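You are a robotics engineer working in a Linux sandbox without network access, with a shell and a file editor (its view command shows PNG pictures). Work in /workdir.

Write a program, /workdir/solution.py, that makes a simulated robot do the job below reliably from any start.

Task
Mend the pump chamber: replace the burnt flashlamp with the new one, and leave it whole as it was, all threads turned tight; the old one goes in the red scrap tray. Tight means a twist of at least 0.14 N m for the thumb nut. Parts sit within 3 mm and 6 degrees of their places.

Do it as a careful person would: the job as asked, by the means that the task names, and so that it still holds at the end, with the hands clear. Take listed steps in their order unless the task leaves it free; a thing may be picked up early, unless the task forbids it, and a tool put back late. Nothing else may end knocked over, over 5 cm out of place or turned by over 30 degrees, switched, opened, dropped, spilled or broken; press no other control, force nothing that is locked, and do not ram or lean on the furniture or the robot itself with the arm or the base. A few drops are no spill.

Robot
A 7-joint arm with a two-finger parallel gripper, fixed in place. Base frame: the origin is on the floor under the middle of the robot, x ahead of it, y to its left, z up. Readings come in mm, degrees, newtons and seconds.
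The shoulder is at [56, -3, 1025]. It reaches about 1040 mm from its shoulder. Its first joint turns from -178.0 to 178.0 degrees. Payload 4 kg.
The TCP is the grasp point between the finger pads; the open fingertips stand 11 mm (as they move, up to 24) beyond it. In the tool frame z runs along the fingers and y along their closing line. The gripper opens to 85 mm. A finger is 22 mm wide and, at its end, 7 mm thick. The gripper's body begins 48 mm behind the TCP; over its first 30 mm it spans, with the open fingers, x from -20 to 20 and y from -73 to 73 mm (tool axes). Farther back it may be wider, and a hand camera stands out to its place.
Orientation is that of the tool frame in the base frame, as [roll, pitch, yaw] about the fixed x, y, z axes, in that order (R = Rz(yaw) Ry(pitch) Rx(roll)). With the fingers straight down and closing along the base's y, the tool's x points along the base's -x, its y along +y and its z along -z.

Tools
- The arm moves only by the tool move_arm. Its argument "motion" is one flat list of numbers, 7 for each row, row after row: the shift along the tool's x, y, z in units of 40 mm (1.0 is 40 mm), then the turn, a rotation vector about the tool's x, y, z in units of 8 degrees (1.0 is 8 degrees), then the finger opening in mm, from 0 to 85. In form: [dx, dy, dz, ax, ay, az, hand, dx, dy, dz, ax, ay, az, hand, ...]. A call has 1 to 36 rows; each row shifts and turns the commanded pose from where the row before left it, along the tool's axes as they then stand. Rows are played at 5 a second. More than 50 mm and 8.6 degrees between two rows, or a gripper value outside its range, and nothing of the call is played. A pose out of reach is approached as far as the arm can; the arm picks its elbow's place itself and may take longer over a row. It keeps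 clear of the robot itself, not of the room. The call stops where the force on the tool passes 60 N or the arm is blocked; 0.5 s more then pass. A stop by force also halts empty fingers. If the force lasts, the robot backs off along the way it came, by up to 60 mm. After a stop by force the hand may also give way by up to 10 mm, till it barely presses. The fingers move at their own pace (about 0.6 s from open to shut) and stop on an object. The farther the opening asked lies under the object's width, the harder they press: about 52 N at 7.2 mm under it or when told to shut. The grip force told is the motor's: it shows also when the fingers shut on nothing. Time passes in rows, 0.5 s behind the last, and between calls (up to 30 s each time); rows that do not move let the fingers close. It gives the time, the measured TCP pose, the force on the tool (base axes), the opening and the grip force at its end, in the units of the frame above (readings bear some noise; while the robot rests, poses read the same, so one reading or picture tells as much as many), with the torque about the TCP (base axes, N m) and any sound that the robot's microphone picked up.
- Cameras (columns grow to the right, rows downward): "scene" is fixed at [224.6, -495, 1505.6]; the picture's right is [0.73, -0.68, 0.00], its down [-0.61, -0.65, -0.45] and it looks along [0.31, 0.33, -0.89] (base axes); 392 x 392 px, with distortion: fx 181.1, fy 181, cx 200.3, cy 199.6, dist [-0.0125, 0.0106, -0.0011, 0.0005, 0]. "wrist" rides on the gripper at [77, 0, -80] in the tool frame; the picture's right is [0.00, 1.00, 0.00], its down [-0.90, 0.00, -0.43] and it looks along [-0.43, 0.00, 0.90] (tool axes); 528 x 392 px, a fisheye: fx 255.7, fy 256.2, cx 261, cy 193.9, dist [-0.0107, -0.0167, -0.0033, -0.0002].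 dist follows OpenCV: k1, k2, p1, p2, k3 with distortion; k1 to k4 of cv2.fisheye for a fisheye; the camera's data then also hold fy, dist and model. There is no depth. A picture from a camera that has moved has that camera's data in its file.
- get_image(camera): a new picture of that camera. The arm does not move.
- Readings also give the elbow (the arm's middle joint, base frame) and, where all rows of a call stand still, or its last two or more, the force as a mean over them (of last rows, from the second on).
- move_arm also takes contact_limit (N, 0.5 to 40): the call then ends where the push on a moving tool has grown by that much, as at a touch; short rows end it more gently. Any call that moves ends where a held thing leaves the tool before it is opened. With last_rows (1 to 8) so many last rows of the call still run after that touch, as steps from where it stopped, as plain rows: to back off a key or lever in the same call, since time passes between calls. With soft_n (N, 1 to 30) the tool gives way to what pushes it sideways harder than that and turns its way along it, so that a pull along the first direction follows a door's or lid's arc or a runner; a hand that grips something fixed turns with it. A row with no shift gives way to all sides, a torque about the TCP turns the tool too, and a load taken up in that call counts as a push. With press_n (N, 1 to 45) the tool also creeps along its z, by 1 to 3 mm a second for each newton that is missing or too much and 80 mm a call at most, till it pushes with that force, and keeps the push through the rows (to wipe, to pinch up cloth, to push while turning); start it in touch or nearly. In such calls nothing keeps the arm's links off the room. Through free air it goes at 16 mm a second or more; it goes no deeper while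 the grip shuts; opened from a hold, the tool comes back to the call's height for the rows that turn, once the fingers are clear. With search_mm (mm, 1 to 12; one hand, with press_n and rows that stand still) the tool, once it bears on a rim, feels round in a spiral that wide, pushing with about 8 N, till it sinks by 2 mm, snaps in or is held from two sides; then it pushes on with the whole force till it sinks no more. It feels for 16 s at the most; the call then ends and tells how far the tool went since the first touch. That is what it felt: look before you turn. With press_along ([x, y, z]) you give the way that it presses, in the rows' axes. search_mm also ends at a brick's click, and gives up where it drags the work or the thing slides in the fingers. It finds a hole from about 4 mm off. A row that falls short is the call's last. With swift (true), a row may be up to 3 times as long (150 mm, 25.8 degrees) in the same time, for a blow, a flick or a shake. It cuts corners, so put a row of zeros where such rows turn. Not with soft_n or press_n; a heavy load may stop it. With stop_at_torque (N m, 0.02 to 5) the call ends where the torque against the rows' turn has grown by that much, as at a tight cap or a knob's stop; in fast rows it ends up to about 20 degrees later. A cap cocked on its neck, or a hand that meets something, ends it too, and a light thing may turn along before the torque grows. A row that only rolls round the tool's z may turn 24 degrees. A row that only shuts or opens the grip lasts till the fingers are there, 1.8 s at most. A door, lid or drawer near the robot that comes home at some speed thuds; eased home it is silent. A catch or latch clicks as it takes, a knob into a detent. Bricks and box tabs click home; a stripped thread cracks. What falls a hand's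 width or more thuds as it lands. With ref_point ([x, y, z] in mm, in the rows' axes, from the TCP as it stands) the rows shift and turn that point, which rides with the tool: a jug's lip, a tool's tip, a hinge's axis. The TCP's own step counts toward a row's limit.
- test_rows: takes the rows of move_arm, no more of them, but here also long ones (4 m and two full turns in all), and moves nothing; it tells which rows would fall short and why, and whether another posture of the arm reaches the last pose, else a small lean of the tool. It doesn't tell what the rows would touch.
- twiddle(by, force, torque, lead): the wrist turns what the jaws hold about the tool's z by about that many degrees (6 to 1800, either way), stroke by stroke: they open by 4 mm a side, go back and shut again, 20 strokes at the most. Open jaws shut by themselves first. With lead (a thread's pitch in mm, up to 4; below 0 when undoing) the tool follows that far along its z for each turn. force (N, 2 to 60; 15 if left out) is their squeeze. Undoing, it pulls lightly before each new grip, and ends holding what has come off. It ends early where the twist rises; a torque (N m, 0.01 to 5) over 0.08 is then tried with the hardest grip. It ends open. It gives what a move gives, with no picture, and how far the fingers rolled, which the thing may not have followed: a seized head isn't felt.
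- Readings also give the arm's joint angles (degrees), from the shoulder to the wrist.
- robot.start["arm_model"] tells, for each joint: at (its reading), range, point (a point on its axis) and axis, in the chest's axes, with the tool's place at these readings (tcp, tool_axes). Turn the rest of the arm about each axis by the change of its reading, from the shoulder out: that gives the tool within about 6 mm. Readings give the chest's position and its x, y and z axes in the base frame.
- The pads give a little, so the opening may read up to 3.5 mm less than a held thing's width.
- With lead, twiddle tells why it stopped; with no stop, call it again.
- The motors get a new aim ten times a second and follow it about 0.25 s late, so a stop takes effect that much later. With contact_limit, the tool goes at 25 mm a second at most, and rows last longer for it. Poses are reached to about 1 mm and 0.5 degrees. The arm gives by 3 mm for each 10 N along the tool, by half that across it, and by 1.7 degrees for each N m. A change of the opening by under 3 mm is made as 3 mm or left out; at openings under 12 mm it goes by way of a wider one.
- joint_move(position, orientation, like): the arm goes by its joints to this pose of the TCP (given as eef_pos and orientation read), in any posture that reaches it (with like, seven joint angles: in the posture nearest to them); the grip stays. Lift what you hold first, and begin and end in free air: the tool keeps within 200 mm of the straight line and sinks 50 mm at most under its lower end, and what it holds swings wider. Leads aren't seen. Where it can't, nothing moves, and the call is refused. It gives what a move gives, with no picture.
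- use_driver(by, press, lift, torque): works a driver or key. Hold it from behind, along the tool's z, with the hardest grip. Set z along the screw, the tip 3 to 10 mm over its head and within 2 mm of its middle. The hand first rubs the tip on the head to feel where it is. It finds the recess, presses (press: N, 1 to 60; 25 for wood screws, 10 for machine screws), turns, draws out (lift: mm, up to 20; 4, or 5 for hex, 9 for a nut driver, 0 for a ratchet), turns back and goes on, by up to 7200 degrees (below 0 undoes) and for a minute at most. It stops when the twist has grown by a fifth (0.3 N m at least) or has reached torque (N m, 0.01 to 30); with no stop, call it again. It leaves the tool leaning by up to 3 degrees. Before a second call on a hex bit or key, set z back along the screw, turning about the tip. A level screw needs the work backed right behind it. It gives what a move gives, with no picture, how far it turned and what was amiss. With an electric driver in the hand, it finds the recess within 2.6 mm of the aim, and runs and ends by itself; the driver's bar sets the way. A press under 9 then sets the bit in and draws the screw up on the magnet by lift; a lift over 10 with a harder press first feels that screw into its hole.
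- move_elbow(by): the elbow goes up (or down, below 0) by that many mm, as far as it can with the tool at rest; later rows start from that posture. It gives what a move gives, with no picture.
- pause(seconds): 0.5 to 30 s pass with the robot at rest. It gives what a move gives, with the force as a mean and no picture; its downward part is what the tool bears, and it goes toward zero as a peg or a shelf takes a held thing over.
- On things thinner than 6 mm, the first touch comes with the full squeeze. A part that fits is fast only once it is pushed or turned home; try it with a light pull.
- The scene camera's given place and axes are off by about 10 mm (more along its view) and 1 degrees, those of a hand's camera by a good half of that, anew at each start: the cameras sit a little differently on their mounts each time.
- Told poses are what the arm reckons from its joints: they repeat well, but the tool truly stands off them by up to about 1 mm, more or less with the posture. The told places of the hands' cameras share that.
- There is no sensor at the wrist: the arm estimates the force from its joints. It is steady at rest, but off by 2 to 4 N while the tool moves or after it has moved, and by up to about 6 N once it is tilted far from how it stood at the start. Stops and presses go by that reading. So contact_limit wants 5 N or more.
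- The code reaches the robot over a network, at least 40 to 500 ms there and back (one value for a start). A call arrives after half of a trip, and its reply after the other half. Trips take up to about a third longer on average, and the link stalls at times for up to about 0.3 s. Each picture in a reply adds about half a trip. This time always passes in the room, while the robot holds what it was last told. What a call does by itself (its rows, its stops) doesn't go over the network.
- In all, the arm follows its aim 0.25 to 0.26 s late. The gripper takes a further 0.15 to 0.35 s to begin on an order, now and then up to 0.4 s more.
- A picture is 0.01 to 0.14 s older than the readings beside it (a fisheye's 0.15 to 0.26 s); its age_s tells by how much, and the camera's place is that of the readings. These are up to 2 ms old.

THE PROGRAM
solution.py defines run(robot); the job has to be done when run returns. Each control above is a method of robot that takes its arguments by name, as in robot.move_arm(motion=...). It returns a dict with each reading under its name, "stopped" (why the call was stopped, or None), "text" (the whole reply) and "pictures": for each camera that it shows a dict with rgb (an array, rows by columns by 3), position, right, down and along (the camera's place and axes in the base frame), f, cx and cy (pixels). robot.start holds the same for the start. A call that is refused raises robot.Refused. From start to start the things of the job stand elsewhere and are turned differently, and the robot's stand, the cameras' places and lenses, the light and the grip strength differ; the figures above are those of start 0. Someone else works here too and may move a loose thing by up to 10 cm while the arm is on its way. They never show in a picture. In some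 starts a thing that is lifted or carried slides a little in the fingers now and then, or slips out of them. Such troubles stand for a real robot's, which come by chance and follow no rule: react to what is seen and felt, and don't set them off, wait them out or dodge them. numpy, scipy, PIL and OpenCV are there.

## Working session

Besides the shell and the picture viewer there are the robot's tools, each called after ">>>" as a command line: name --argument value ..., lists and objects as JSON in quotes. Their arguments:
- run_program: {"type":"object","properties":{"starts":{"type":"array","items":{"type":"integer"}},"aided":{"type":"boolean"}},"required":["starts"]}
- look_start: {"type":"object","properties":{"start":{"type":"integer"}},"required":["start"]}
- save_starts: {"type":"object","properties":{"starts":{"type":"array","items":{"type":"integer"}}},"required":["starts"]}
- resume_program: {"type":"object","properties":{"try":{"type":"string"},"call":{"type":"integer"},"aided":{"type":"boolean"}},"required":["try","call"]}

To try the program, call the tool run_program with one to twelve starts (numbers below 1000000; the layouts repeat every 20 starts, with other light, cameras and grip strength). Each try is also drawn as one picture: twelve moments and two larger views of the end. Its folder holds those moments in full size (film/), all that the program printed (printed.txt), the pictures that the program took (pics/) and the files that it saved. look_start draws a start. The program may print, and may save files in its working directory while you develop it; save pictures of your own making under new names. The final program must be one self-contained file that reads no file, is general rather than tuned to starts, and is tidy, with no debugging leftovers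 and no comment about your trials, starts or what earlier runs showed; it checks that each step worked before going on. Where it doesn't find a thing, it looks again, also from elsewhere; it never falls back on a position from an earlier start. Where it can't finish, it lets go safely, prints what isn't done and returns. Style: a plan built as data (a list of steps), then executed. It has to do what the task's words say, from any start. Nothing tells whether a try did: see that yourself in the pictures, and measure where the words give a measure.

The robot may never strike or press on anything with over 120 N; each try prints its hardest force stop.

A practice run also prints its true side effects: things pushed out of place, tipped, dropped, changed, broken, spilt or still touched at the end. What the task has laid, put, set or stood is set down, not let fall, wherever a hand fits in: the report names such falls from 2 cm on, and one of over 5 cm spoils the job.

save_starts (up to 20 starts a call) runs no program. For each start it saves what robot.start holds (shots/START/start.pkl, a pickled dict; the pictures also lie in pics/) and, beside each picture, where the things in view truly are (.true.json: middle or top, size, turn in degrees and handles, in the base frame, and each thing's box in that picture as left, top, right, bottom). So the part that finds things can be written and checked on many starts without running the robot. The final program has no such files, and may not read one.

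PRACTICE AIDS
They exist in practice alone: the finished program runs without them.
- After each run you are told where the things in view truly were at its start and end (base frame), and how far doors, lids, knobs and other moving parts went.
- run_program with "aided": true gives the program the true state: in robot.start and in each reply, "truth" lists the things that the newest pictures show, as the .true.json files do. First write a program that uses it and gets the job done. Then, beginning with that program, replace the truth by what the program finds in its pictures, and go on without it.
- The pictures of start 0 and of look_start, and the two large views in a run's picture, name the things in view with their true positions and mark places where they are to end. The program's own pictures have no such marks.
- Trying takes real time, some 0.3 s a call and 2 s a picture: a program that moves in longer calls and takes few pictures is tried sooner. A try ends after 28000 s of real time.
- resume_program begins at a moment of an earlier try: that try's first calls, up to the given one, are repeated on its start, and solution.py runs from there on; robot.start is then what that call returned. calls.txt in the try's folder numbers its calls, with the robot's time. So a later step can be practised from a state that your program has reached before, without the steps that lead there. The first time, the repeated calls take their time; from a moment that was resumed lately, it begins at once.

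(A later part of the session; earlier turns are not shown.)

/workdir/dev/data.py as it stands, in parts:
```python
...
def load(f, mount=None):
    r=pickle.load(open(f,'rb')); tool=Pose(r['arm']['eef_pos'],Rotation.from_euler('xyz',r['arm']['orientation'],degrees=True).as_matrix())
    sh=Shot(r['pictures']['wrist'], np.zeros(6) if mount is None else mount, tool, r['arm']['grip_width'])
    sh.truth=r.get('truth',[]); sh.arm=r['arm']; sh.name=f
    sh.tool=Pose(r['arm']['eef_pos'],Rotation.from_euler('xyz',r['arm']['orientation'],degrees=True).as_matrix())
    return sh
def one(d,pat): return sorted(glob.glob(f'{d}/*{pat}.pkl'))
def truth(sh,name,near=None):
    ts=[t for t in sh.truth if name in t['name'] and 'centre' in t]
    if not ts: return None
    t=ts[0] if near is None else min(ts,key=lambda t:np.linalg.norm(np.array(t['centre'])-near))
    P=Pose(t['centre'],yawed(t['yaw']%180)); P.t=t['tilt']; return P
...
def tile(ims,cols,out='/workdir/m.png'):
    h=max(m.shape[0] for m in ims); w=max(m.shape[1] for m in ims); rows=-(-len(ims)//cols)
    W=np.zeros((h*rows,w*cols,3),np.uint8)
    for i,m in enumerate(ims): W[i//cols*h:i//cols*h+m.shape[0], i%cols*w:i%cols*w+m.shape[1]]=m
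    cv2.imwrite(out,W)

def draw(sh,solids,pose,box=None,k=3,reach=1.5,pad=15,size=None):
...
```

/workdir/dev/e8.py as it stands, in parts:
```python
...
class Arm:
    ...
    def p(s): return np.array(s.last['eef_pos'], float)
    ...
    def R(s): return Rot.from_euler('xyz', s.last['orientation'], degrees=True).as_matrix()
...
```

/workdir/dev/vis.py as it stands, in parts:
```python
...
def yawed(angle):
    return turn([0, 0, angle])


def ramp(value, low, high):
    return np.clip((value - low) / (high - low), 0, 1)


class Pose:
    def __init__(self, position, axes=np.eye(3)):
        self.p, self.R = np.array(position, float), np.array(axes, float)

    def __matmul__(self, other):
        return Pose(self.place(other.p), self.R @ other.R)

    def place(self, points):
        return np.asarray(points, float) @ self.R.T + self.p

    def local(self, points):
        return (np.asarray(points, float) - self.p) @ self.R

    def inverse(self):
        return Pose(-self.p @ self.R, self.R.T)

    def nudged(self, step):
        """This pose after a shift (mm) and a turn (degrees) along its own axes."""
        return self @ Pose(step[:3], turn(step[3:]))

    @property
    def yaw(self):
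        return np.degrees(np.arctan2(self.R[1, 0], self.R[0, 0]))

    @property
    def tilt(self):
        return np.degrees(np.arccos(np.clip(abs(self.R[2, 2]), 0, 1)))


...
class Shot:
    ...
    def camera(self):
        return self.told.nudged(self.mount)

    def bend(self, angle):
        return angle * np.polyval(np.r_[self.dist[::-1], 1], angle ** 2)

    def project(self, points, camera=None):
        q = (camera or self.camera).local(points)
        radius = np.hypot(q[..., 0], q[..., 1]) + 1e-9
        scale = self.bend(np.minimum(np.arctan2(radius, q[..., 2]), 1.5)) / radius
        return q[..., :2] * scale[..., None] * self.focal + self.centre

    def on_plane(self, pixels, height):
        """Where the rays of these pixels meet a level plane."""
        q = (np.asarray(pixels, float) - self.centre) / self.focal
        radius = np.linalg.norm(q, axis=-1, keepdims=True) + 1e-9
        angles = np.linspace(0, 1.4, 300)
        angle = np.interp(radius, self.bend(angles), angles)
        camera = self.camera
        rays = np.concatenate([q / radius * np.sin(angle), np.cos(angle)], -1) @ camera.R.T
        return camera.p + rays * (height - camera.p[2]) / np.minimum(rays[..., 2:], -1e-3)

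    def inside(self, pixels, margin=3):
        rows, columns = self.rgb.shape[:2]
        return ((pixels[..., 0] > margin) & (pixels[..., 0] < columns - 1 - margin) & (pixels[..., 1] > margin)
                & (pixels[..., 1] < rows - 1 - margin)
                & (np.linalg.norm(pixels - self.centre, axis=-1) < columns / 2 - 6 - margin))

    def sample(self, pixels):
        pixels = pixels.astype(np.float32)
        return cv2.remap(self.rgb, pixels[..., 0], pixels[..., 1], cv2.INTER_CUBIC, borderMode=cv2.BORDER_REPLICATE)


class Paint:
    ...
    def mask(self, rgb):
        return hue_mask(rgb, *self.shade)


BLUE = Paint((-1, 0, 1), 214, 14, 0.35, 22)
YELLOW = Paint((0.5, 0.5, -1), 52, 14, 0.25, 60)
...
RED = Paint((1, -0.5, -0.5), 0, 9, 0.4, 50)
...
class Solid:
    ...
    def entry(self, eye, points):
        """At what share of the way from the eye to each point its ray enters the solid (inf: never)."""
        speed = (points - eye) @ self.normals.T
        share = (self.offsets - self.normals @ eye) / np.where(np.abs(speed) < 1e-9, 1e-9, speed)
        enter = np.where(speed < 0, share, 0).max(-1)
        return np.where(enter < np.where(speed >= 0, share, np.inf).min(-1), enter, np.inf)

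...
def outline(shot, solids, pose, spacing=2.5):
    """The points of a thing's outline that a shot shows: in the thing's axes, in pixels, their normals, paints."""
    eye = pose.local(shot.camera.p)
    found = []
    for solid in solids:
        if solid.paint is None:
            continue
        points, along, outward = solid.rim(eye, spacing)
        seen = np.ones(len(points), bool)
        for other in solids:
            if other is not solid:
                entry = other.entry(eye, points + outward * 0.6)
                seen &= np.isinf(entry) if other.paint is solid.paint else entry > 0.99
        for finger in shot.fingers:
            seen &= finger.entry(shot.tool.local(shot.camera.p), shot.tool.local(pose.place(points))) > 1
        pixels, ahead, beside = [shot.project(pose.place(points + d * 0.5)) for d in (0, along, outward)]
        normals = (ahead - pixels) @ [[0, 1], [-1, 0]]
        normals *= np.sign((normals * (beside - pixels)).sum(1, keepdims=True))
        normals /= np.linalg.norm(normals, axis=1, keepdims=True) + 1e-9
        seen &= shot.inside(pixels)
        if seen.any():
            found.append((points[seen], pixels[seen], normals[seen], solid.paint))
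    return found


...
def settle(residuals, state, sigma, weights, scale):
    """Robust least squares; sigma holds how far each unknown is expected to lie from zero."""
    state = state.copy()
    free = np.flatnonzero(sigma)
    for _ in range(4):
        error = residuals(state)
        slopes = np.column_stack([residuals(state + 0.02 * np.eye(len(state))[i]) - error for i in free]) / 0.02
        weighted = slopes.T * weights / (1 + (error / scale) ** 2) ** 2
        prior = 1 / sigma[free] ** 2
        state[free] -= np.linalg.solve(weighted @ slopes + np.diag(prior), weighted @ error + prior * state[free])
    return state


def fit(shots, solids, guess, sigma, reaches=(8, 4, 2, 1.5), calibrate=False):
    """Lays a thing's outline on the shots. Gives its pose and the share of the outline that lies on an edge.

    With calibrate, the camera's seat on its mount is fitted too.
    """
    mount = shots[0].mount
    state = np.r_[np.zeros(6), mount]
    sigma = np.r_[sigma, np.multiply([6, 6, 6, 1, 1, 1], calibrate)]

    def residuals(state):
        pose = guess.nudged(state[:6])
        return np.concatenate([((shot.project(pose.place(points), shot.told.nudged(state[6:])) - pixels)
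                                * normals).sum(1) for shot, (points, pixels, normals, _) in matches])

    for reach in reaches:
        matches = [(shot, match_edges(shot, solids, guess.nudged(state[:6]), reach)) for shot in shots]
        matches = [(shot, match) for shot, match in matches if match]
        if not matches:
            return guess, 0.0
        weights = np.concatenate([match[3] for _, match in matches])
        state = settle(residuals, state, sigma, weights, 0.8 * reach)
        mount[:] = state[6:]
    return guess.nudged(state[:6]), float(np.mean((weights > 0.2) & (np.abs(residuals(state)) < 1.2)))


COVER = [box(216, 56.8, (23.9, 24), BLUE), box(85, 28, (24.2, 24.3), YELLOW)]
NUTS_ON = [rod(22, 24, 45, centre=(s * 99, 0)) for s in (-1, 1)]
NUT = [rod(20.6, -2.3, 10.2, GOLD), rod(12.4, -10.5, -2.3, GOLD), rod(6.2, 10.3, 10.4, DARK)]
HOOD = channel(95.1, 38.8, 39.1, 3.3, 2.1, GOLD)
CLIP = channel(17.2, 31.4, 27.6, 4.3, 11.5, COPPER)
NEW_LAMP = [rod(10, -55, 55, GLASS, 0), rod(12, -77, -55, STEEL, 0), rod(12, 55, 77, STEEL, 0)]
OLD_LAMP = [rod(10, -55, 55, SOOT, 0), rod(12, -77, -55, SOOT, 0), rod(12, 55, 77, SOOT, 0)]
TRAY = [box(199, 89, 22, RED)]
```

```bash
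cd /workdir/dev && python - <<'EOF'
s=open('vis.py').read()
s=s.replace('''    @property
    def yaw(self):''','''    def raised(self, height):
        return Pose(self.p + [0, 0, height], self.R)

    def step_to(self, other):
        """The shift and turn that nudged needs to make the other pose of this one."""
        return np.r_[self.local(other.p), Rotation.from_matrix(self.R.T @ other.R).as_rotvec(degrees=True)]

    @property
    def yaw(self):''')
old=s[s.index('    def on_plane('):s.index('    def sample(')]
new='''    def shows(self, points):
        """Which points lie in the picture and are not hidden by the hand."""
        pixels, (rows, columns) = self.project(points), self.rgb.shape[:2]
        seen = (pixels > 3).all(-1) & (pixels < [columns - 4, rows - 4]).all(-1)
        seen &= np.linalg.norm(pixels - self.centre, axis=-1) < columns / 2 - 9
        eye, points = self.tool.local(self.camera.p), self.tool.local(points)
        for finger in self.fingers:
            seen &= finger.entry(eye, points) > 1
        return seen

'''
s=s.replace(old,new)
old=s[s.index('    def bend('):s.index('    def shows(')]
new='''    def project(self, points, camera=None):
        q = (camera or self.camera).local(points)
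        radius = np.hypot(q[..., 0], q[..., 1]) + 1e-9
        angle = np.minimum(np.arctan2(radius, q[..., 2]), 1.5)
        scale = angle * np.polyval(np.r_[self.dist[::-1], 1], angle ** 2) / radius
        return q[..., :2] * scale[..., None] * self.focal + self.centre

'''
s=s.replace(old,new)
s=s.replace('''        seen = np.ones(len(points), bool)
''','''        seen = shot.shows(pose.place(points))
''')
s=s.replace('''        for finger in shot.fingers:
            seen &= finger.entry(shot.tool.local(shot.camera.p), shot.tool.local(pose.place(points))) > 1
''','')
s=s.replace('''        seen &= shot.inside(pixels)
''','')
s=s.replace('''    return guess.nudged(state[:6]), float(np.mean((weights > 0.2) & (np.abs(residuals(state)) < 1.2)))
''','''    error = residuals(state)
    on_edge = (weights > 0.2) & (np.abs(error) < 1.2)
    leverage = [(residuals(state + np.eye(12)[axis]) - error) ** 2 + 1e-9 for axis in (0, 1)]
    return guess.nudged(state[:6]), min(np.average(on_edge, weights=share) for share in leverage)
''')
s=s.replace('''Gives its pose and the share of the outline that lies on an edge.

    With calibrate''','''Gives its pose and the share of the outline that lies on an edge.

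    The share is taken for its ends and for its sides, and the lesser counts. With calibrate''')
s=s.replace('''

COVER = [''','''

def seek(shots, size, colour, centre, radius, tops):
    """Level poses near centre at which all shots show a top face of this size and colour, the likeliest first."""
    length, width, height = size
    cell = max(2.0, width / 12)
    border = max(6.0, 2 * cell)

    def grid(span):
        steps = np.arange(-int(span / cell), int(span / cell) + 1) * cell
        return np.stack(np.meshgrid(steps, steps, [0.0]), -1)[:, :, 0]

    offsets, patch = grid(radius + length / 2 + border), grid(np.hypot(length, width) / 2 + border)
    stencils = {}
    for yaw in range(0, 180 if length > width else 1, 4 if length > 4 * width else 10):
        beyond = (np.abs(patch @ yawed(yaw))[..., :2] - [length / 2, width / 2]).max(-1)
        face, ring = beyond < 0, (beyond > 1) & (beyond < 1 + border)
        stencils[yaw] = (face / face.sum() - ring / ring.sum()).astype(np.float32)
    best = np.zeros(offsets.shape)
    for top in tops:
        points = offsets + [centre[0], centre[1], top]
        plans = [np.where(shot.shows(points), colour(shot.sample(shot.project(points))), np.nan) for shot in shots]
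        plan = np.nan_to_num(np.fmin.reduce(plans)).astype(np.float32)
        for yaw, stencil in stencils.items():
            score = cv2.filter2D(plan, -1, stencil)
            better = score > best[..., 0]
            best[better, 0], best[better, 1:] = score[better], (top, yaw)
    scores = best[..., 0] * (np.linalg.norm(offsets, axis=-1) < radius)
    poses = []
    while scores.max() > 0.15 and len(poses) < 5:
        at = np.unravel_index(scores.argmax(), scores.shape)
        poses.append(Pose(offsets[at] + [centre[0], centre[1], best[at][1] - height / 2], yawed(best[at][2])))
        scores[np.linalg.norm(offsets - offsets[at], axis=-1) < 0.6 * width + 5] = 0
    return poses


COVER = [''')
open('vis.py','w').write(s)
EOF
cat > t6.py <<'EOF'
from data import *
M=pickle.load(open('cal.pkl','rb'))
K={'nut':(NUT,'nut'),'cover':(COVER,'cover'),'hood':(HOOD,'hood'),'clip':(CLIP,'clip'),'new':(NEW_LAMP,'new flash'),'old':(OLD_LAMP,'burnt')}
rng=np.random.default_rng(0); ims=[]
for kind,(mod,tn) in K.items():
    pos={}; neg={}
    for s in range(40,52):
        mount,P=M[s]; d=f'../runs/011_start{s}'
        for st in ('look','near','open','free','done'):
          for f in one(d,f'_{kind}*_{st}'):
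            sh=load(f,mount); T=truth(sh,tn,sh.tool.p)
            if T is None or np.linalg.norm((T.p-sh.tool.p)[:2])>10 or T.t>3: continue
            T=T.raised(P.p[2]-950+(0.5 if kind=='nut' else 0))
            sig=[4,4,0.3,0,0,0 if kind=='nut' else 4]
            G=T.nudged(np.r_[rng.normal(0,1.5,2),0,0,0,rng.normal(0,1.5)])
            Q,q=fit([sh],mod,G,sig); e=T.step_to(Q)
            where='seat' if T.p[2]>940 else 'table'
            pos.setdefault((st,where),[]).append((q,np.hypot(e[0],e[1]),abs(e[5]) if kind!='nut' else 0))
            if (q<0.45 or np.hypot(e[0],e[1])>2.5) and st!='free': ims.append(draw(sh,mod,Q,size=300)); print('  low',f[-28:],round(q,2),e.round(1))
            if st in('look','near'):
              for dd in ((12,0),(-12,0),(30,0),(-30,0),(55,0),(0,12),(0,-30)):
                Q,q=fit([sh],mod,T.nudged(np.r_[dd,0,0,0,0]),sig)
                if np.hypot(*T.step_to(Q)[:2])>3: neg.setdefault(dd,[]).append(q)
    for k,a in pos.items(): a=np.array(a); print(kind,k,len(a),'q min %.2f p10 %.2f med %.2f'%(a[:,0].min(),np.percentile(a[:,0],10),np.median(a[:,0])),'err max %.1f yaw max %.1f'%(a[:,1].max(),a[:,2].max()))
    print(kind,'neg',{k:(len(v),round(float(max(v)),2)) for k,v in neg.items()})
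if ims: tile(ims[:24],6)
EOF
time python t6.py 2>&1 | tail -110
```

```text
nut ('look', 'seat') 24 q min 0.49 p10 0.52 med 0.60 err max 1.8 yaw max 0.0
nut ('near', 'seat') 24 q min 0.55 p10 0.67 med 0.81 err max 1.2 yaw max 0.0
nut ('open', 'seat') 24 q min 0.73 p10 0.79 med 0.86 err max 1.3 yaw max 0.0
nut ('free', 'table') 24 q min 0.77 p10 0.88 med 0.93 err max 1.5 yaw max 0.0
nut ('done', 'table') 24 q min 0.88 p10 0.89 med 0.94 err max 1.3 yaw max 0.0
nut ('look', 'table') 2 q min 0.93 p10 0.93 med 0.95 err max 1.3 yaw max 0.0
nut ('near', 'table') 1 q min 1.00 p10 1.00 med 1.00 err max 0.7 yaw max 0.0
nut ('open', 'table') 1 q min 0.95 p10 0.95 med 0.95 err max 0.6 yaw max 0.0
nut ('free', 'seat') 1 q min 0.85 p10 0.85 med 0.85 err max 1.1 yaw max 0.0
nut ('done', 'seat') 1 q min 0.51 p10 0.51 med 0.51 err max 1.2 yaw max 0.0
nut neg {(12, 0): (48, 0.3), (-12, 0): (51, 0.34), (30, 0): (51, 0.06), (-30, 0): (51, 0.08), (55, 0): (51, 0.41), (0, 12): (51, 0.3), (0, -30): (51, 0.27)}
cover ('look', 'seat') 12 q min 0.99 p10 0.99 med 0.99 err max 1.4 yaw max 0.2
cover ('near', 'seat') 12 q min 1.00 p10 1.00 med 1.00 err max 1.1 yaw max 0.2
cover ('open', 'seat') 12 q min 0.97 p10 0.97 med 0.99 err max 1.0 yaw max 0.2
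cover ('free', 'table') 12 q min 0.03 p10 0.90 med 0.94 err max 6.3 yaw max 0.7
cover ('done', 'table') 12 q min 1.00 p10 1.00 med 1.00 err max 1.3 yaw max 0.7
cover ('look', 'table') 1 q min 1.00 p10 1.00 med 1.00 err max 0.8 yaw max 0.5
cover ('near', 'table') 1 q min 1.00 p10 1.00 med 1.00 err max 0.5 yaw max 0.5
cover ('open', 'table') 1 q min 0.92 p10 0.92 med 0.92 err max 0.6 yaw max 0.5
cover ('free', 'seat') 1 q min 0.98 p10 0.98 med 0.98 err max 0.9 yaw max 0.2
cover ('done', 'seat') 1 q min 0.99 p10 0.99 med 0.99 err max 0.8 yaw max 0.3
cover neg {(12, 0): (21, 0.06), (-12, 0): (19, 0.02), (30, 0): (26, 0.0), (-30, 0): (26, 0.0), (55, 0): (26, 0.0), (0, 12): (26, 0.0), (0, -30): (26, 0.04)}
hood ('look', 'seat') 12 q min 0.67 p10 0.81 med 0.85 err max 1.1 yaw max 0.3
hood ('near', 'seat') 12 q min 0.68 p10 0.69 med 0.77 err max 1.3 yaw max 0.3
hood ('open', 'seat') 12 q min 0.54 p10 0.60 med 0.70 err max 1.6 yaw max 0.3
hood ('free', 'table') 12 q min 0.82 p10 0.83 med 0.92 err max 1.4 yaw max 0.8
hood ('done', 'table') 12 q min 0.84 p10 0.91 med 0.99 err max 1.3 yaw max 0.9
hood ('look', 'table') 2 q min 0.99 p10 0.99 med 0.99 err max 1.0 yaw max 0.2
hood ('near', 'table') 2 q min 0.92 p10 0.93 med 0.94 err max 1.1 yaw max 0.2
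hood ('open', 'table') 2 q min 0.82 p10 0.83 med 0.88 err max 1.4 yaw max 0.2
hood ('free', 'seat') 1 q min 0.77 p10 0.77 med 0.77 err max 0.6 yaw max 0.1
hood ('done', 'seat') 1 q min 0.66 p10 0.66 med 0.66 err max 0.3 yaw max 0.2
hood neg {(-12, 0): (28, 0.06), (30, 0): (28, 0.07), (-30, 0): (28, 0.06), (55, 0): (28, 0.09), (0, 12): (28, 0.11), (0, -30): (28, 0.14), (12, 0): (14, 0.15)}
clip ('look', 'seat') 23 q min 0.91 p10 0.96 med 0.99 err max 1.6 yaw max 0.6
clip ('look', 'table') 12 q min 0.58 p10 0.74 med 0.88 err max 1.4 yaw max 1.0
clip ('near', 'seat') 23 q min 0.92 p10 0.96 med 0.99 err max 1.3 yaw max 0.3
clip ('near', 'table') 11 q min 0.54 p10 0.89 med 0.96 err max 1.4 yaw max 0.5
clip ('open', 'seat') 23 q min 0.81 p10 0.91 med 0.95 err max 1.2 yaw max 0.4
clip ('free', 'table') 21 q min 0.47 p10 0.87 med 0.97 err max 1.7 yaw max 0.7
clip ('done', 'table') 21 q min 0.58 p10 0.77 med 0.96 err max 1.4 yaw max 0.8
clip ('open', 'table') 8 q min 0.92 p10 0.95 med 0.97 err max 1.5 yaw max 0.6
clip ('free', 'seat') 5 q min 0.94 p10 0.94 med 0.95 err max 0.7 yaw max 0.3
clip ('done', 'seat') 5 q min 0.92 p10 0.93 med 0.95 err max 0.9 yaw max 0.6
clip neg {(-12, 0): (31, 0.19), (30, 0): (68, 0.92), (-30, 0): (69, 0.0), (55, 0): (69, 0.01), (0, 12): (69, 0.05), (0, -30): (69, 0.2)}
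  low 011_start41/083_new_open.pkl 0.44 [ 1.1  0.5  0.1  0.   0.  -0. ]
new ('look', 'table') 11 q min 0.59 p10 0.63 med 0.83 err max 1.5 yaw max 0.6
new ('near', 'table') 11 q min 0.49 p10 0.53 med 0.72 err max 1.6 yaw max 0.5
new ('open', 'table') 11 q min 0.44 p10 0.56 med 0.67 err max 1.8 yaw max 0.5
new ('free', 'seat') 10 q min 0.29 p10 0.30 med 0.55 err max 3.1 yaw max 4.9
new ('done', 'seat') 10 q min 0.48 p10 0.49 med 0.54 err max 1.8 yaw max 0.5
new neg {(12, 0): (20, 0.11), (-12, 0): (22, 0.12), (30, 0): (22, 0.2), (-30, 0): (22, 0.4), (55, 0): (22, 0.06), (0, 12): (22, 0.21), (0, -30): (22, 0.02)}
  low 011_start49/072_old_open.pkl 0.2 [ 2.7 -0.  -0.1  0.   0.   0.3]
old ('look', 'seat') 11 q min 0.77 p10 0.85 med 0.91 err max 1.8 yaw max 0.3
old ('near', 'seat') 11 q min 0.80 p10 0.80 med 0.82 err max 1.8 yaw max 0.3
old ('open', 'seat') 11 q min 0.20 p10 0.71 med 0.73 err max 2.7 yaw max 0.6
old ('free', 'table') 6 q min 0.58 p10 0.62 med 0.68 err max 1.2 yaw max 0.5
old ('done', 'table') 6 q min 0.97 p10 0.97 med 1.00 err max 1.4 yaw max 0.5
old neg {(12, 0): (22, 0.26), (-12, 0): (22, 0.19), (30, 0): (22, 0.45), (-30, 0): (22, 0.55), (55, 0): (22, 0.29), (0, 12): (22, 0.28), (0, -30): (22, 0.23)}
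real	1m1.040s
user	0m59.998s
sys	0m0.552s
```

```bash
cd /workdir/dev && cat > t7.py <<'EOF'
from data import *
import time
M=pickle.load(open('cal.pkl','rb'))
def cover_colour(rgb): return np.maximum(BLUE.mask(rgb), YELLOW.mask(rgb))
def lamp_colour(rgb): return ramp(rgb.min(-1), 40, 170)
for d in [f'../runs/011_start{s}' for s in range(40,52)]+sorted(glob.glob('../runs/010_start*')):
    f0=(one(d,'_s0') or one(d,'s0'))[0]; f1=(one(d,'_s1') or one(d,'s1'))[0]
    mount=np.zeros(6); s0,s1=load(f0,mount),load(f1,mount); T=truth(s0,'cover'); t=time.time()
    out=[]
    for G in seek([s0],(216,57,48),cover_colour,s0.camera.p,300,np.arange(890,1060,12))[:3]:
        Q,q=fit([s0],COVER,G,[10,10,20,0,0,8],(10,5,3,1.5)); e=T.step_to(Pose(Q.p,yawed(Q.yaw%180)))
        out.append((G.p[2].round().item(),e[[0,1,2,5]].round().tolist(),round(float(q),2)))
    print(d[-7:],'cover',out,'%.1fs'%(time.time()-t))
    s=int(d[-2:])
    if s not in M: continue
    mount[:],P=M[s]
    for name,mod,size,col,tops,tn in (('tray',TRAY,(199,89,22),RED.mask,[916],'scrap tray'),('lamp',NEW_LAMP,(154,11,12),lamp_colour,[929],'new flash')):
        T=truth(s1,tn); out=[]; t=time.time()
        for G in seek([s0,s1],size,col,P.place([-170,80,0]),300,tops):
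            Q,q=fit([s0,s1],mod,Pose([*G.p[:2],T.p[2]],G.R),[8,8,1,0,0,8],(6,3,2,1.5)); e=T.step_to(Pose(Q.p,yawed(Q.yaw%180)))
            out.append((e[[0,1,2,5]].round().astype(int).tolist(),round(float(q),2)))
        print('      ',name,out,'%.1fs'%(time.time()-t))
EOF
python t7.py 2>&1 | cut -c1-220
```

```text
start40 cover [(974.0, [4.0, -3.0, 1.0, -0.0], 0.65), (926.0, [46.0, -2.0, 3.0, -0.0], 0.0), (974.0, [-39.0, -2.0, 3.0, -0.0], 0.0)] 1.6s
       tray [([0, -1, 1, 0], 0.81), ([-46, -2, 2, 0], 0.02), ([47, -1, 2, 1], 0.0), ([-53, -56, 1, -89], 0.18), ([55, -56, 2, -90], 0.25)] 0.3s
       lamp [([1, -1, 0, 0], 0.57), ([6, -1, 0, 0], 0.12), ([1, -1, 0, 0], 0.6), ([23, -1, 0, 0], 0.14), ([-23, -1, 0, 1], 0.11)] 1.5s
start41 cover [(986.0, [10.0, 19.0, 46.0, 0.0], 0.14), (986.0, [-37.0, 19.0, 46.0, 0.0], 0.0), (986.0, [59.0, 19.0, 46.0, 0.0], 0.06)] 1.4s
       tray [([1, -1, 0, 1], 0.88), ([53, 0, 0, 1], 0.02), ([-46, -1, 0, 1], 0.03), ([-50, -56, 2, -89], 0.18), ([55, 55, 1, -89], 0.25)] 0.2s
       lamp [([3, 0, -1, 0], 0.55), ([-4, 0, -1, 0], 0.1), ([286, -44, 0, 14], 0.18), ([13, 0, -1, 0], 0.13), ([301, -40, 0, 14], 0.03)] 1.2s
start42 cover [(962.0, [1.0, -1.0, 5.0, -0.0], 0.71), (962.0, [-41.0, 1.0, 8.0, -0.0], 0.0), (986.0, [17.0, 1.0, 8.0, -0.0], 0.04)] 1.4s
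       tray [([1, 0, 2, 0], 0.89), ([46, 0, 2, 0], 0.02), ([-57, -1, 2, 0], 0.05), ([-53, -55, 2, 90], 0.23), ([56, 54, -1, 90], 0.21)] 0.2s
       lamp [([1, -1, -1, 0], 0.61), ([4, -1, 0, 0], 0.06), ([-21, 0, 0, 0], 0.11), ([178, 107, 1, 25], 0.14), ([29, 0, 0, 0], 0.13)] 1.1s
start43 cover [(962.0, [5.0, -5.0, -10.0, -1.0], 0.74), (914.0, [-39.0, -4.0, -7.0, -0.0], 0.0), (914.0, [47.0, -5.0, -8.0, -1.0], 0.0)] 1.2s
       tray [([-1, -1, -1, 0], 0.57), ([-56, -2, -3, 0], 0.02), ([45, -2, -3, 0], 0.01), ([-57, -57, 0, 88], 0.22), ([56, -56, 3, 91], 0.24)] 0.3s
       lamp [([1, 1, 0, 0], 0.71), ([-63, 79, 0, -49], 0.07), ([78, 104, 0, -3], 0.0), ([-13, 1, 1, 0], 0.11), ([7, 1, 0, 0], 0.08)] 1.5s
start44 cover [(974.0, [-2.0, 16.0, 41.0, -0.0], 0.15), (974.0, [-44.0, 16.0, 41.0, -0.0], 0.0), (974.0, [51.0, 16.0, 41.0, -0.0], 0.07)] 1.1s
       tray [([0, -2, -1, 1], 0.58), ([43, -2, -2, 1], 0.01), ([-43, -3, -3, 1], 0.02), ([-55, 54, 0, 91], 0.17), ([58, -56, 3, 91], 0.25)] 0.2s
       lamp [([1, -1, -1, 0], 0.71), ([-5, -1, 0, 0], 0.17), ([377, -44, 0, 10], 0.05), ([283, -61, 0, 10], 0.23), ([5, -1, 0, 0], 0.19)] 1.1s
start45 cover [(998.0, [-1.0, 37.0, 69.0, 1.0], 0.13), (998.0, [43.0, 38.0, 69.0, 1.0], 0.12), (998.0, [-40.0, 37.0, 69.0, 1.0], 0.04)] 1.1s
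       tray [([-1, -1, 1, 0], 0.93), ([-51, -1, 0, 0], 0.01), ([48, -1, 1, 0], 0.02), ([-115, 0, 0, 0], 0.11), ([-56, 54, 1, -90], 0.18)] 0.2s
       lamp [([323, -70, 0, -1], 0.17), ([0, -1, -1, 0], 0.86), ([0, -1, -1, 0], 0.86), ([227, -73, 0, 5], 0.22), ([-10, -1, -1, 0], 0.1)] 1.0s
start46 cover [(998.0, [-1.0, 38.0, 70.0, -0.0], 0.13), (998.0, [42.0, 38.0, 70.0, -0.0], 0.11), (998.0, [-41.0, 38.0, 70.0, -0.0], 0.04)] 1.1s
       tray [([-1, -1, 0, 0], 0.5), ([-63, -2, -2, -1], 0.02), ([59, -2, -2, 0], 0.02), ([-56, 55, 1, 90], 0.17), ([-111, -1, -1, -1], 0.04)] 0.2s
       lamp [([311, -146, 0, -2], 0.08), ([215, -140, 1, 1], 0.22), ([267, -144, 0, -2], 0.09), ([289, -145, 0, -2], 0.11), ([298, -145, 0, -2], 0.1)] 1.0s
start47 cover [(986.0, [-1.0, 1.0, 3.0, -1.0], 0.62), (986.0, [43.0, 19.0, 48.0, -0.0], 0.0), (986.0, [-42.0, 20.0, 47.0, -0.0], 0.0)] 1.1s
       tray [([-2, -2, 0, 1], 0.81), ([38, -3, -2, 1], 0.01), ([-67, -4, -2, 0], 0.01), ([-58, 53, 0, 90], 0.16), ([55, -56, 3, 91], 0.28)] 0.2s
       lamp [([214, -139, 0, -5], 0.17), ([307, -153, 0, -8], 0.06), ([200, -137, -1, -5], 0.07), ([228, -142, -1, -8], 0.03), ([268, -147, -1, -8], 0.08)] 1.0s
start48 cover [(974.0, [7.0, -3.0, 8.0, -0.0], 0.72), (938.0, [51.0, -3.0, 9.0, -0.0], 0.0), (938.0, [-34.0, -2.0, 9.0, -0.0], 0.0)] 1.2s
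       tray [([0, -1, 3, 1], 0.84), ([-43, -2, 2, 1], 0.02), ([51, -1, 2, 0], 0.02), ([-57, 52, 0, 90], 0.17), ([55, -55, 4, 90], 0.26)] 0.2s
       lamp [([0, 0, 0, 0], 0.79), ([0, 0, 0, 0], 0.75), ([-3, 228, 0, 10], 0.0), ([-23, 0, 0, 0], 0.14), ([13, 0, 0, 0], 0.18)] 1.1s
start49 cover [(998.0, [-10.0, 41.0, 74.0, -1.0], 0.21), (1034.0, [39.0, 40.0, 74.0, -1.0], 0.11), (1034.0, [237.0, -43.0, 82.0, -1.0], 0.08)] 1.2s
       tray [([-1, -1, 0, 0], 0.72), ([59, -2, -3, 1], 0.02), ([-54, -2, -2, 0], 0.01), ([57, -57, 1, 93], 0.21), ([116, -2, -2, 0], 0.04)] 0.2s
       lamp [([296, -59, 0, 12], 0.11), ([282, -61, 0, 12], 0.12), ([336, -50, 0, 12], 0.07), ([304, -56, 0, 11], 0.14), ([323, -52, 0, 9], 0.13)] 1.0s
start50 cover [(962.0, [-1.0, 5.0, 6.0, 1.0], 0.68), (962.0, [42.0, 5.0, 7.0, 1.0], 0.0), (962.0, [-44.0, 4.0, 8.0, 1.0], 0.0)] 1.7s
       tray [([0, 0, 2, 1], 0.77), ([56, 1, 2, 1], 0.06), ([-51, 0, 2, 1], 0.01), ([-53, -56, 3, 91], 0.22), ([54, 56, 1, -89], 0.21)] 0.3s
       lamp [([2, -1, 1, 0], 0.62), ([20, -1, 2, 0], 0.29), ([207, -148, 1, -25], 0.16), ([185, -138, 2, -25], 0.21), ([-11, -1, 2, 0], 0.17)] 1.6s
start51 cover [(986.0, [7.0, 38.0, 67.0, -0.0], 0.14), (1034.0, [-26.0, 39.0, 67.0, -0.0], 0.13), (1022.0, [35.0, 38.0, 67.0, -0.0], 0.11)] 1.7s
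       tray [([0, -1, 0, 0], 0.82), ([-55, -2, -2, 0], 0.01), ([54, -1, -2, 1], 0.0), ([-109, -1, -1, 0], 0.01), ([-56, 54, 0, -90], 0.16)] 0.3s
       lamp [([352, 8, 0, 17], 0.08), ([1, 0, -1, 0], 0.63), ([260, -20, 0, 17], 0.25), ([335, 3, 0, 17], 0.09), ([312, -4, 0, 17], 0.08)] 1.6s
start21 cover [(950.0, [1.0, 4.0, -9.0, -1.0], 0.63), (950.0, [-44.0, 21.0, 32.0, -1.0], 0.01), (950.0, [48.0, 19.0, 32.0, -1.0], 0.0)] 1.7s
start22 cover [(974.0, [-2.0, -0.0, -3.0, -0.0], 0.72), (974.0, [15.0, 1.0, 0.0, -0.0], 0.05), (974.0, [-76.0, 2.0, 2.0, -1.0], 0.07)] 1.7s
start23 cover [(914.0, [-3.0, 0.0, -5.0, 0.0], 0.73), (914.0, [-3.0, 0.0, -5.0, 0.0], 0.73), (914.0, [53.0, 1.0, -5.0, 0.0], 0.02)] 1.7s
start24 cover [(974.0, [4.0, -8.0, -4.0, 0.0], 0.62), (1022.0, [-18.0, 13.0, 44.0, 0.0], 0.13), (986.0, [56.0, 13.0, 43.0, 0.0], 0.07)] 1.7s
start25 cover [(1010.0, [-4.0, 39.0, 72.0, -1.0], 0.11), (1010.0, [40.0, 38.0, 72.0, -1.0], 0.09), (1010.0, [-43.0, 39.0, 72.0, -1.0], 0.04)] 1.7s
start26 cover [(1010.0, [-7.0, 39.0, 70.0, 0.0], 0.14), (1022.0, [26.0, 39.0, 70.0, 0.0], 0.14), (914.0, [3.0, 6.0, -22.0, 0.0], 0.24)] 1.7s
start27 cover [(974.0, [-4.0, 0.0, -5.0, 1.0], 0.61), (974.0, [39.0, 19.0, 38.0, 0.0], 0.0), (962.0, [-48.0, 18.0, 39.0, 0.0], 0.03)] 1.5s
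start28 cover [(926.0, [6.0, -1.0, -4.0, -0.0], 0.72), (926.0, [38.0, -1.0, -3.0, -0.0], 0.0), (914.0, [-52.0, -0.0, -3.0, -0.0], 0.02)] 1.6s
start29 cover [(998.0, [-11.0, 38.0, 69.0, -0.0], 0.23), (1022.0, [38.0, 38.0, 69.0, -0.0], 0.11), (1034.0, [222.0, 7.0, 150.0, -1.0], 0.09)] 1.5s
start30 cover [(974.0, [6.0, 3.0, 8.0, 0.0], 0.66), (926.0, [50.0, 3.0, 10.0, 0.0], 0.0), (962.0, [-35.0, 3.0, 10.0, 0.0], 0.0)] 1.6s
start31 cover [(998.0, [-18.0, 38.0, 69.0, -1.0], 0.12), (998.0, [27.0, 38.0, 69.0, -1.0], 0.11), (1034.0, [159.0, 4.0, 147.0, -1.0], 0.54)] 1.6s
start32 cover [(998.0, [-4.0, 45.0, 63.0, -0.0], 0.33), (1022.0, [-48.0, 45.0, 63.0, -0.0], 0.1), (998.0, [31.0, 45.0, 62.0, -0.0], 0.03)] 1.5s
```

```bash
cd /workdir/dev && python - <<'EOF'
s=open('vis.py').read()
s=s.replace('''        scores[np.linalg.norm(offsets - offsets[at], axis=-1) < 0.6 * width + 5] = 0
''','''        apart = np.abs((offsets - offsets[at]) @ poses[-1].R)
        scores[(apart[..., 0] < 0.7 * length) & (apart[..., 1] < width)] = 0
''').replace("len(poses) < 5","len(poses) < 8")
open('vis.py','w').write(s)
s=open('t7.py').read()
s=s.replace("seek([s0],(216,57,48),cover_colour,","seek([s0],(85,28,48),YELLOW.mask,")
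open('t7.py','w').write(s)
EOF
python t7.py 2>&1 | cut -c1-200
```

```text
start40 cover [(926.0, [4.0, -3.0, 1.0, -0.0], 0.65), (866.0, [56.0, 119.0, -69.0, -0.0], 0.12), (866.0, [66.0, -3.0, 3.0, -0.0], 0.0)] 3.7s
       tray [([0, -1, 1, 0], 0.81)] 0.1s
       lamp [([1, -1, 0, 0], 0.57), ([44, 164, 0, -7], 0.0), ([231, -120, 0, -1], 0.22), ([150, -22, 0, -91], 0.09), ([407, -24, 0, -91], 0.13), ([-149, 72, 0, -1], 0.06), ([57, 68, 0, -1], 0.04), ([-
start41 cover [(938.0, [1.0, -0.0, 1.0, 0.0], 0.62), (1010.0, [-2.0, 19.0, 46.0, 0.0], 0.15), (866.0, [1.0, -0.0, 0.0, 0.0], 0.62)] 3.3s
       tray [([1, -1, 0, 1], 0.88)] 0.1s
       lamp [([3, 0, -1, 0], 0.55), ([286, -44, 0, 14], 0.18), ([1, 201, 0, 16], 0.0), ([391, -17, 0, 14], 0.19), ([-33, 136, 0, -53], 0.07), ([-102, 118, 0, -28], 0.0), ([107, 221, 0, 12], 0.0), ([36
start42 cover [(938.0, [1.0, -1.0, 5.0, -0.0], 0.72), (1010.0, [1.0, -1.0, 5.0, -0.0], 0.71), (866.0, [0.0, -1.0, 4.0, -0.0], 0.72)] 3.5s
       tray [([1, 0, 2, 0], 0.89)] 0.1s
       lamp [([1, -1, -1, 0], 0.61), ([178, 107, 1, 25], 0.14), ([-62, 323, 0, 25], 0.0), ([277, 153, 1, 25], 0.22), ([-161, 279, 0, 24], 0.0), ([-224, 227, 0, -20], 0.0), ([204, 299, 0, 25], 0.04), (
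start43 cover [(926.0, [5.0, -5.0, -10.0, -1.0], 0.74), (866.0, [-63.0, -31.0, -134.0, -88.0], 0.1), (866.0, [59.0, 115.0, -84.0, -0.0], 0.12)] 3.5s
       tray [([-1, -1, -1, 0], 0.57)] 0.1s
       lamp [([1, 1, 0, 0], 0.71), ([-63, 79, 0, -49], 0.07), ([78, 104, 0, -3], 0.0), ([413, -62, 0, 87], 0.21), ([341, 6, 0, -3], 0.03), ([79, 42, 0, -3], 0.16), ([-93, 51, 0, -3], 0.1), ([252, -154
start44 cover [(926.0, [-4.0, -3.0, -5.0, -0.0], 0.6), (998.0, [-13.0, 16.0, 41.0, -0.0], 0.14), (866.0, [-4.0, -3.0, -5.0, -0.0], 0.6)] 3.6s
       tray [([0, -2, -1, 1], 0.58), ([-137, -4, -1, 1], 0.04)] 0.1s
       lamp [([1, -1, -1, 0], 0.71), ([377, -44, 0, 10], 0.05), ([262, -64, 0, 10], 0.13), ([28, 158, 0, 8], 0.0), ([-96, 60, 0, 9], 0.03), ([7, 78, 0, 11], 0.02), ([-119, 84, 0, -29], 0.0), ([438, 60
start45 cover [(938.0, [5.0, -4.0, -2.0, 1.0], 0.59), (878.0, [5.0, -4.0, -2.0, 1.0], 0.59), (986.0, [-1.0, 37.0, 69.0, 1.0], 0.13)] 3.8s
       tray [([-1, -1, 1, 0], 0.93)] 0.1s
       lamp [([323, -70, 0, -1], 0.17), ([0, -1, -1, 0], 0.86), ([208, -75, 0, 5], 0.18), ([31, 186, 0, 1], 0.0), ([222, -45, 0, 2], 0.13), ([224, 235, 0, 0], 0.0), ([321, 19, 0, 3], 0.05), ([143, 19,
start46 cover [(938.0, [4.0, -2.0, 1.0, -0.0], 0.59), (866.0, [7.0, -17.0, -25.0, -0.0], 0.21), (986.0, [-1.0, 38.0, 70.0, -0.0], 0.13)] 3.5s
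       tray [([-1, -1, 0, 0], 0.5), ([-135, -1, -1, 0], 0.02)] 0.1s
       lamp [([311, -146, 0, -2], 0.08), ([0, 0, -1, 0], 0.66), ([195, -140, 0, 1], 0.18), ([38, 144, 0, -6], 0.0), ([208, 174, 0, 3], 0.0), ([210, -112, 0, -2], 0.11), ([332, 19, 0, -2], 0.02), ([320
start47 cover [(938.0, [-1.0, 1.0, 3.0, -1.0], 0.62), (1010.0, [-14.0, 20.0, 48.0, -0.0], 0.18), (866.0, [-1.0, 1.0, 3.0, -1.0], 0.62)] 3.4s
       tray [([-2, -2, 0, 1], 0.81)] 0.1s
       lamp [([214, -139, 0, -5], 0.17), ([0, 1, -1, 0], 0.56), ([41, 163, 0, -7], 0.0), ([326, -155, 0, -8], 0.1), ([-98, 135, 0, -47], 0.0), ([347, -68, 0, -10], 0.08), ([216, 26, 0, -9], 0.02), ([1
start48 cover [(950.0, [7.0, -3.0, 8.0, -0.0], 0.72), (866.0, [62.0, 120.0, -67.0, -0.0], 0.14), (866.0, [137.0, -16.0, -96.0, 22.0], 0.12)] 3.2s
       tray [([0, -1, 3, 1], 0.84), ([-131, -3, 1, 0], 0.04), ([133, -1, 1, 0], 0.03)] 0.1s
       lamp [([0, 0, 0, 0], 0.79), ([-3, 228, 0, 10], 0.0), ([-48, 176, 0, -64], 0.01), ([140, 19, 0, 95], 0.13), ([352, 161, 0, 5], 0.03), ([319, 109, -1, 10], 0.06), ([202, 96, -1, 6], 0.11), ([336,
start49 cover [(926.0, [-2.0, -0.0, 5.0, -1.0], 0.58), (866.0, [-16.0, -14.0, -20.0, -1.0], 0.19), (986.0, [-2.0, 0.0, 5.0, -1.0], 0.58)] 3.5s
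       tray [([-1, -1, 0, 0], 0.72)] 0.2s
       lamp [([296, -59, 0, 12], 0.11), ([-21, 176, 0, 14], 0.0), ([0, 0, -3, 0], 0.64), ([330, 41, 0, 12], 0.05), ([238, -41, 0, 12], 0.03), ([163, 255, 0, 14], 0.0), ([342, -19, 0, 12], 0.06), ([152
start50 cover [(938.0, [-1.0, 5.0, 6.0, 1.0], 0.68), (866.0, [137.0, 6.0, 6.0, 1.0], 0.11), (866.0, [54.0, -35.0, -98.0, -86.0], 0.09)] 3.9s
       tray [([0, 0, 2, 1], 0.77), ([-139, -1, 1, 1], 0.0)] 0.2s
       lamp [([2, -1, 1, 0], 0.62), ([207, -148, 1, -25], 0.16), ([121, 250, 0, -22], 0.0), ([380, -126, 1, 64], 0.13), ([57, 224, 0, -92], 0.01), ([155, -6, 1, -115], 0.07), ([275, -17, -1, -25], 0.1
start51 cover [(938.0, [6.0, -2.0, -3.0, -0.0], 0.59), (878.0, [6.0, -2.0, -3.0, -0.0], 0.6), (986.0, [-11.0, 38.0, 67.0, -0.0], 0.12)] 4.4s
       tray [([0, -1, 0, 0], 0.82)] 0.1s
       lamp [([352, 8, 0, 17], 0.08), ([1, 0, -1, 0], 0.63), ([239, -26, 0, 17], 0.11), ([7, 150, 0, 12], 0.0), ([118, 226, 0, 14], 0.03), ([242, 6, 0, 17], 0.13), ([401, 116, 0, 107], 0.06), ([155, 3
start21 cover [(926.0, [1.0, 4.0, -9.0, -1.0], 0.63), (1010.0, [-2.0, 20.0, 33.0, -1.0], 0.19), (878.0, [54.0, 126.0, -74.0, -1.0], 0.11)] 4.3s
start22 cover [(926.0, [-2.0, -0.0, -3.0, -0.0], 0.72), (1010.0, [-2.0, -0.0, -3.0, -0.0], 0.74), (866.0, [-2.0, -0.0, -4.0, -0.0], 0.78)] 4.4s
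start23 cover [(938.0, [-3.0, 0.0, -5.0, 0.0], 0.73), (866.0, [-74.0, -23.0, -131.0, -85.0], 0.1), (866.0, [49.0, 122.0, -76.0, 1.0], 0.12)] 4.3s
start24 cover [(926.0, [4.0, -8.0, -4.0, 0.0], 0.62), (998.0, [-18.0, 13.0, 44.0, 0.0], 0.13), (866.0, [54.0, 115.0, -70.0, 0.0], 0.11)] 4.4s
start25 cover [(938.0, [1.0, -3.0, 1.0, -1.0], 0.59), (878.0, [-7.0, -14.0, -19.0, -1.0], 0.18), (998.0, [1.0, -2.0, 2.0, -1.0], 0.59)] 4.2s
start26 cover [(938.0, [-3.0, -1.0, 2.0, 0.0], 0.59), (878.0, [-2.0, -2.0, -0.0, 0.0], 0.35), (998.0, [-7.0, 39.0, 70.0, 0.0], 0.14)] 4.6s
start27 cover [(926.0, [-4.0, 0.0, -6.0, 1.0], 0.61), (998.0, [-16.0, 18.0, 39.0, 0.0], 0.18), (866.0, [-4.0, 0.0, -6.0, 1.0], 0.61)] 4.8s
start28 cover [(938.0, [6.0, -1.0, -4.0, -0.0], 0.72), (866.0, [61.0, 122.0, -80.0, -0.0], 0.12), (890.0, [-24.0, -27.0, -60.0, 89.0], 0.09)] 4.8s
start29 cover [(938.0, [-2.0, -4.0, -2.0, -0.0], 0.59), (878.0, [-16.0, -18.0, -27.0, -0.0], 0.2), (986.0, [4.0, 38.0, 69.0, -0.0], 0.14)] 4.7s
start30 cover [(938.0, [6.0, 3.0, 8.0, 0.0], 0.66), (866.0, [80.0, 3.0, 9.0, 0.0], 0.14), (890.0, [68.0, 3.0, 10.0, 0.0], 0.0)] 5.0s
start31 cover [(938.0, [-3.0, -1.0, 2.0, -1.0], 0.59), (878.0, [-3.0, -1.0, 2.0, -1.0], 0.32), (998.0, [-18.0, 38.0, 69.0, -1.0], 0.12)] 4.8s
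start32 cover [(938.0, [1.0, 9.0, -3.0, -0.0], 0.59), (866.0, [21.0, -4.0, -29.0, -0.0], 0.15), (998.0, [-48.0, 45.0, 62.0, -0.0], 0.1)] 5.2s
```

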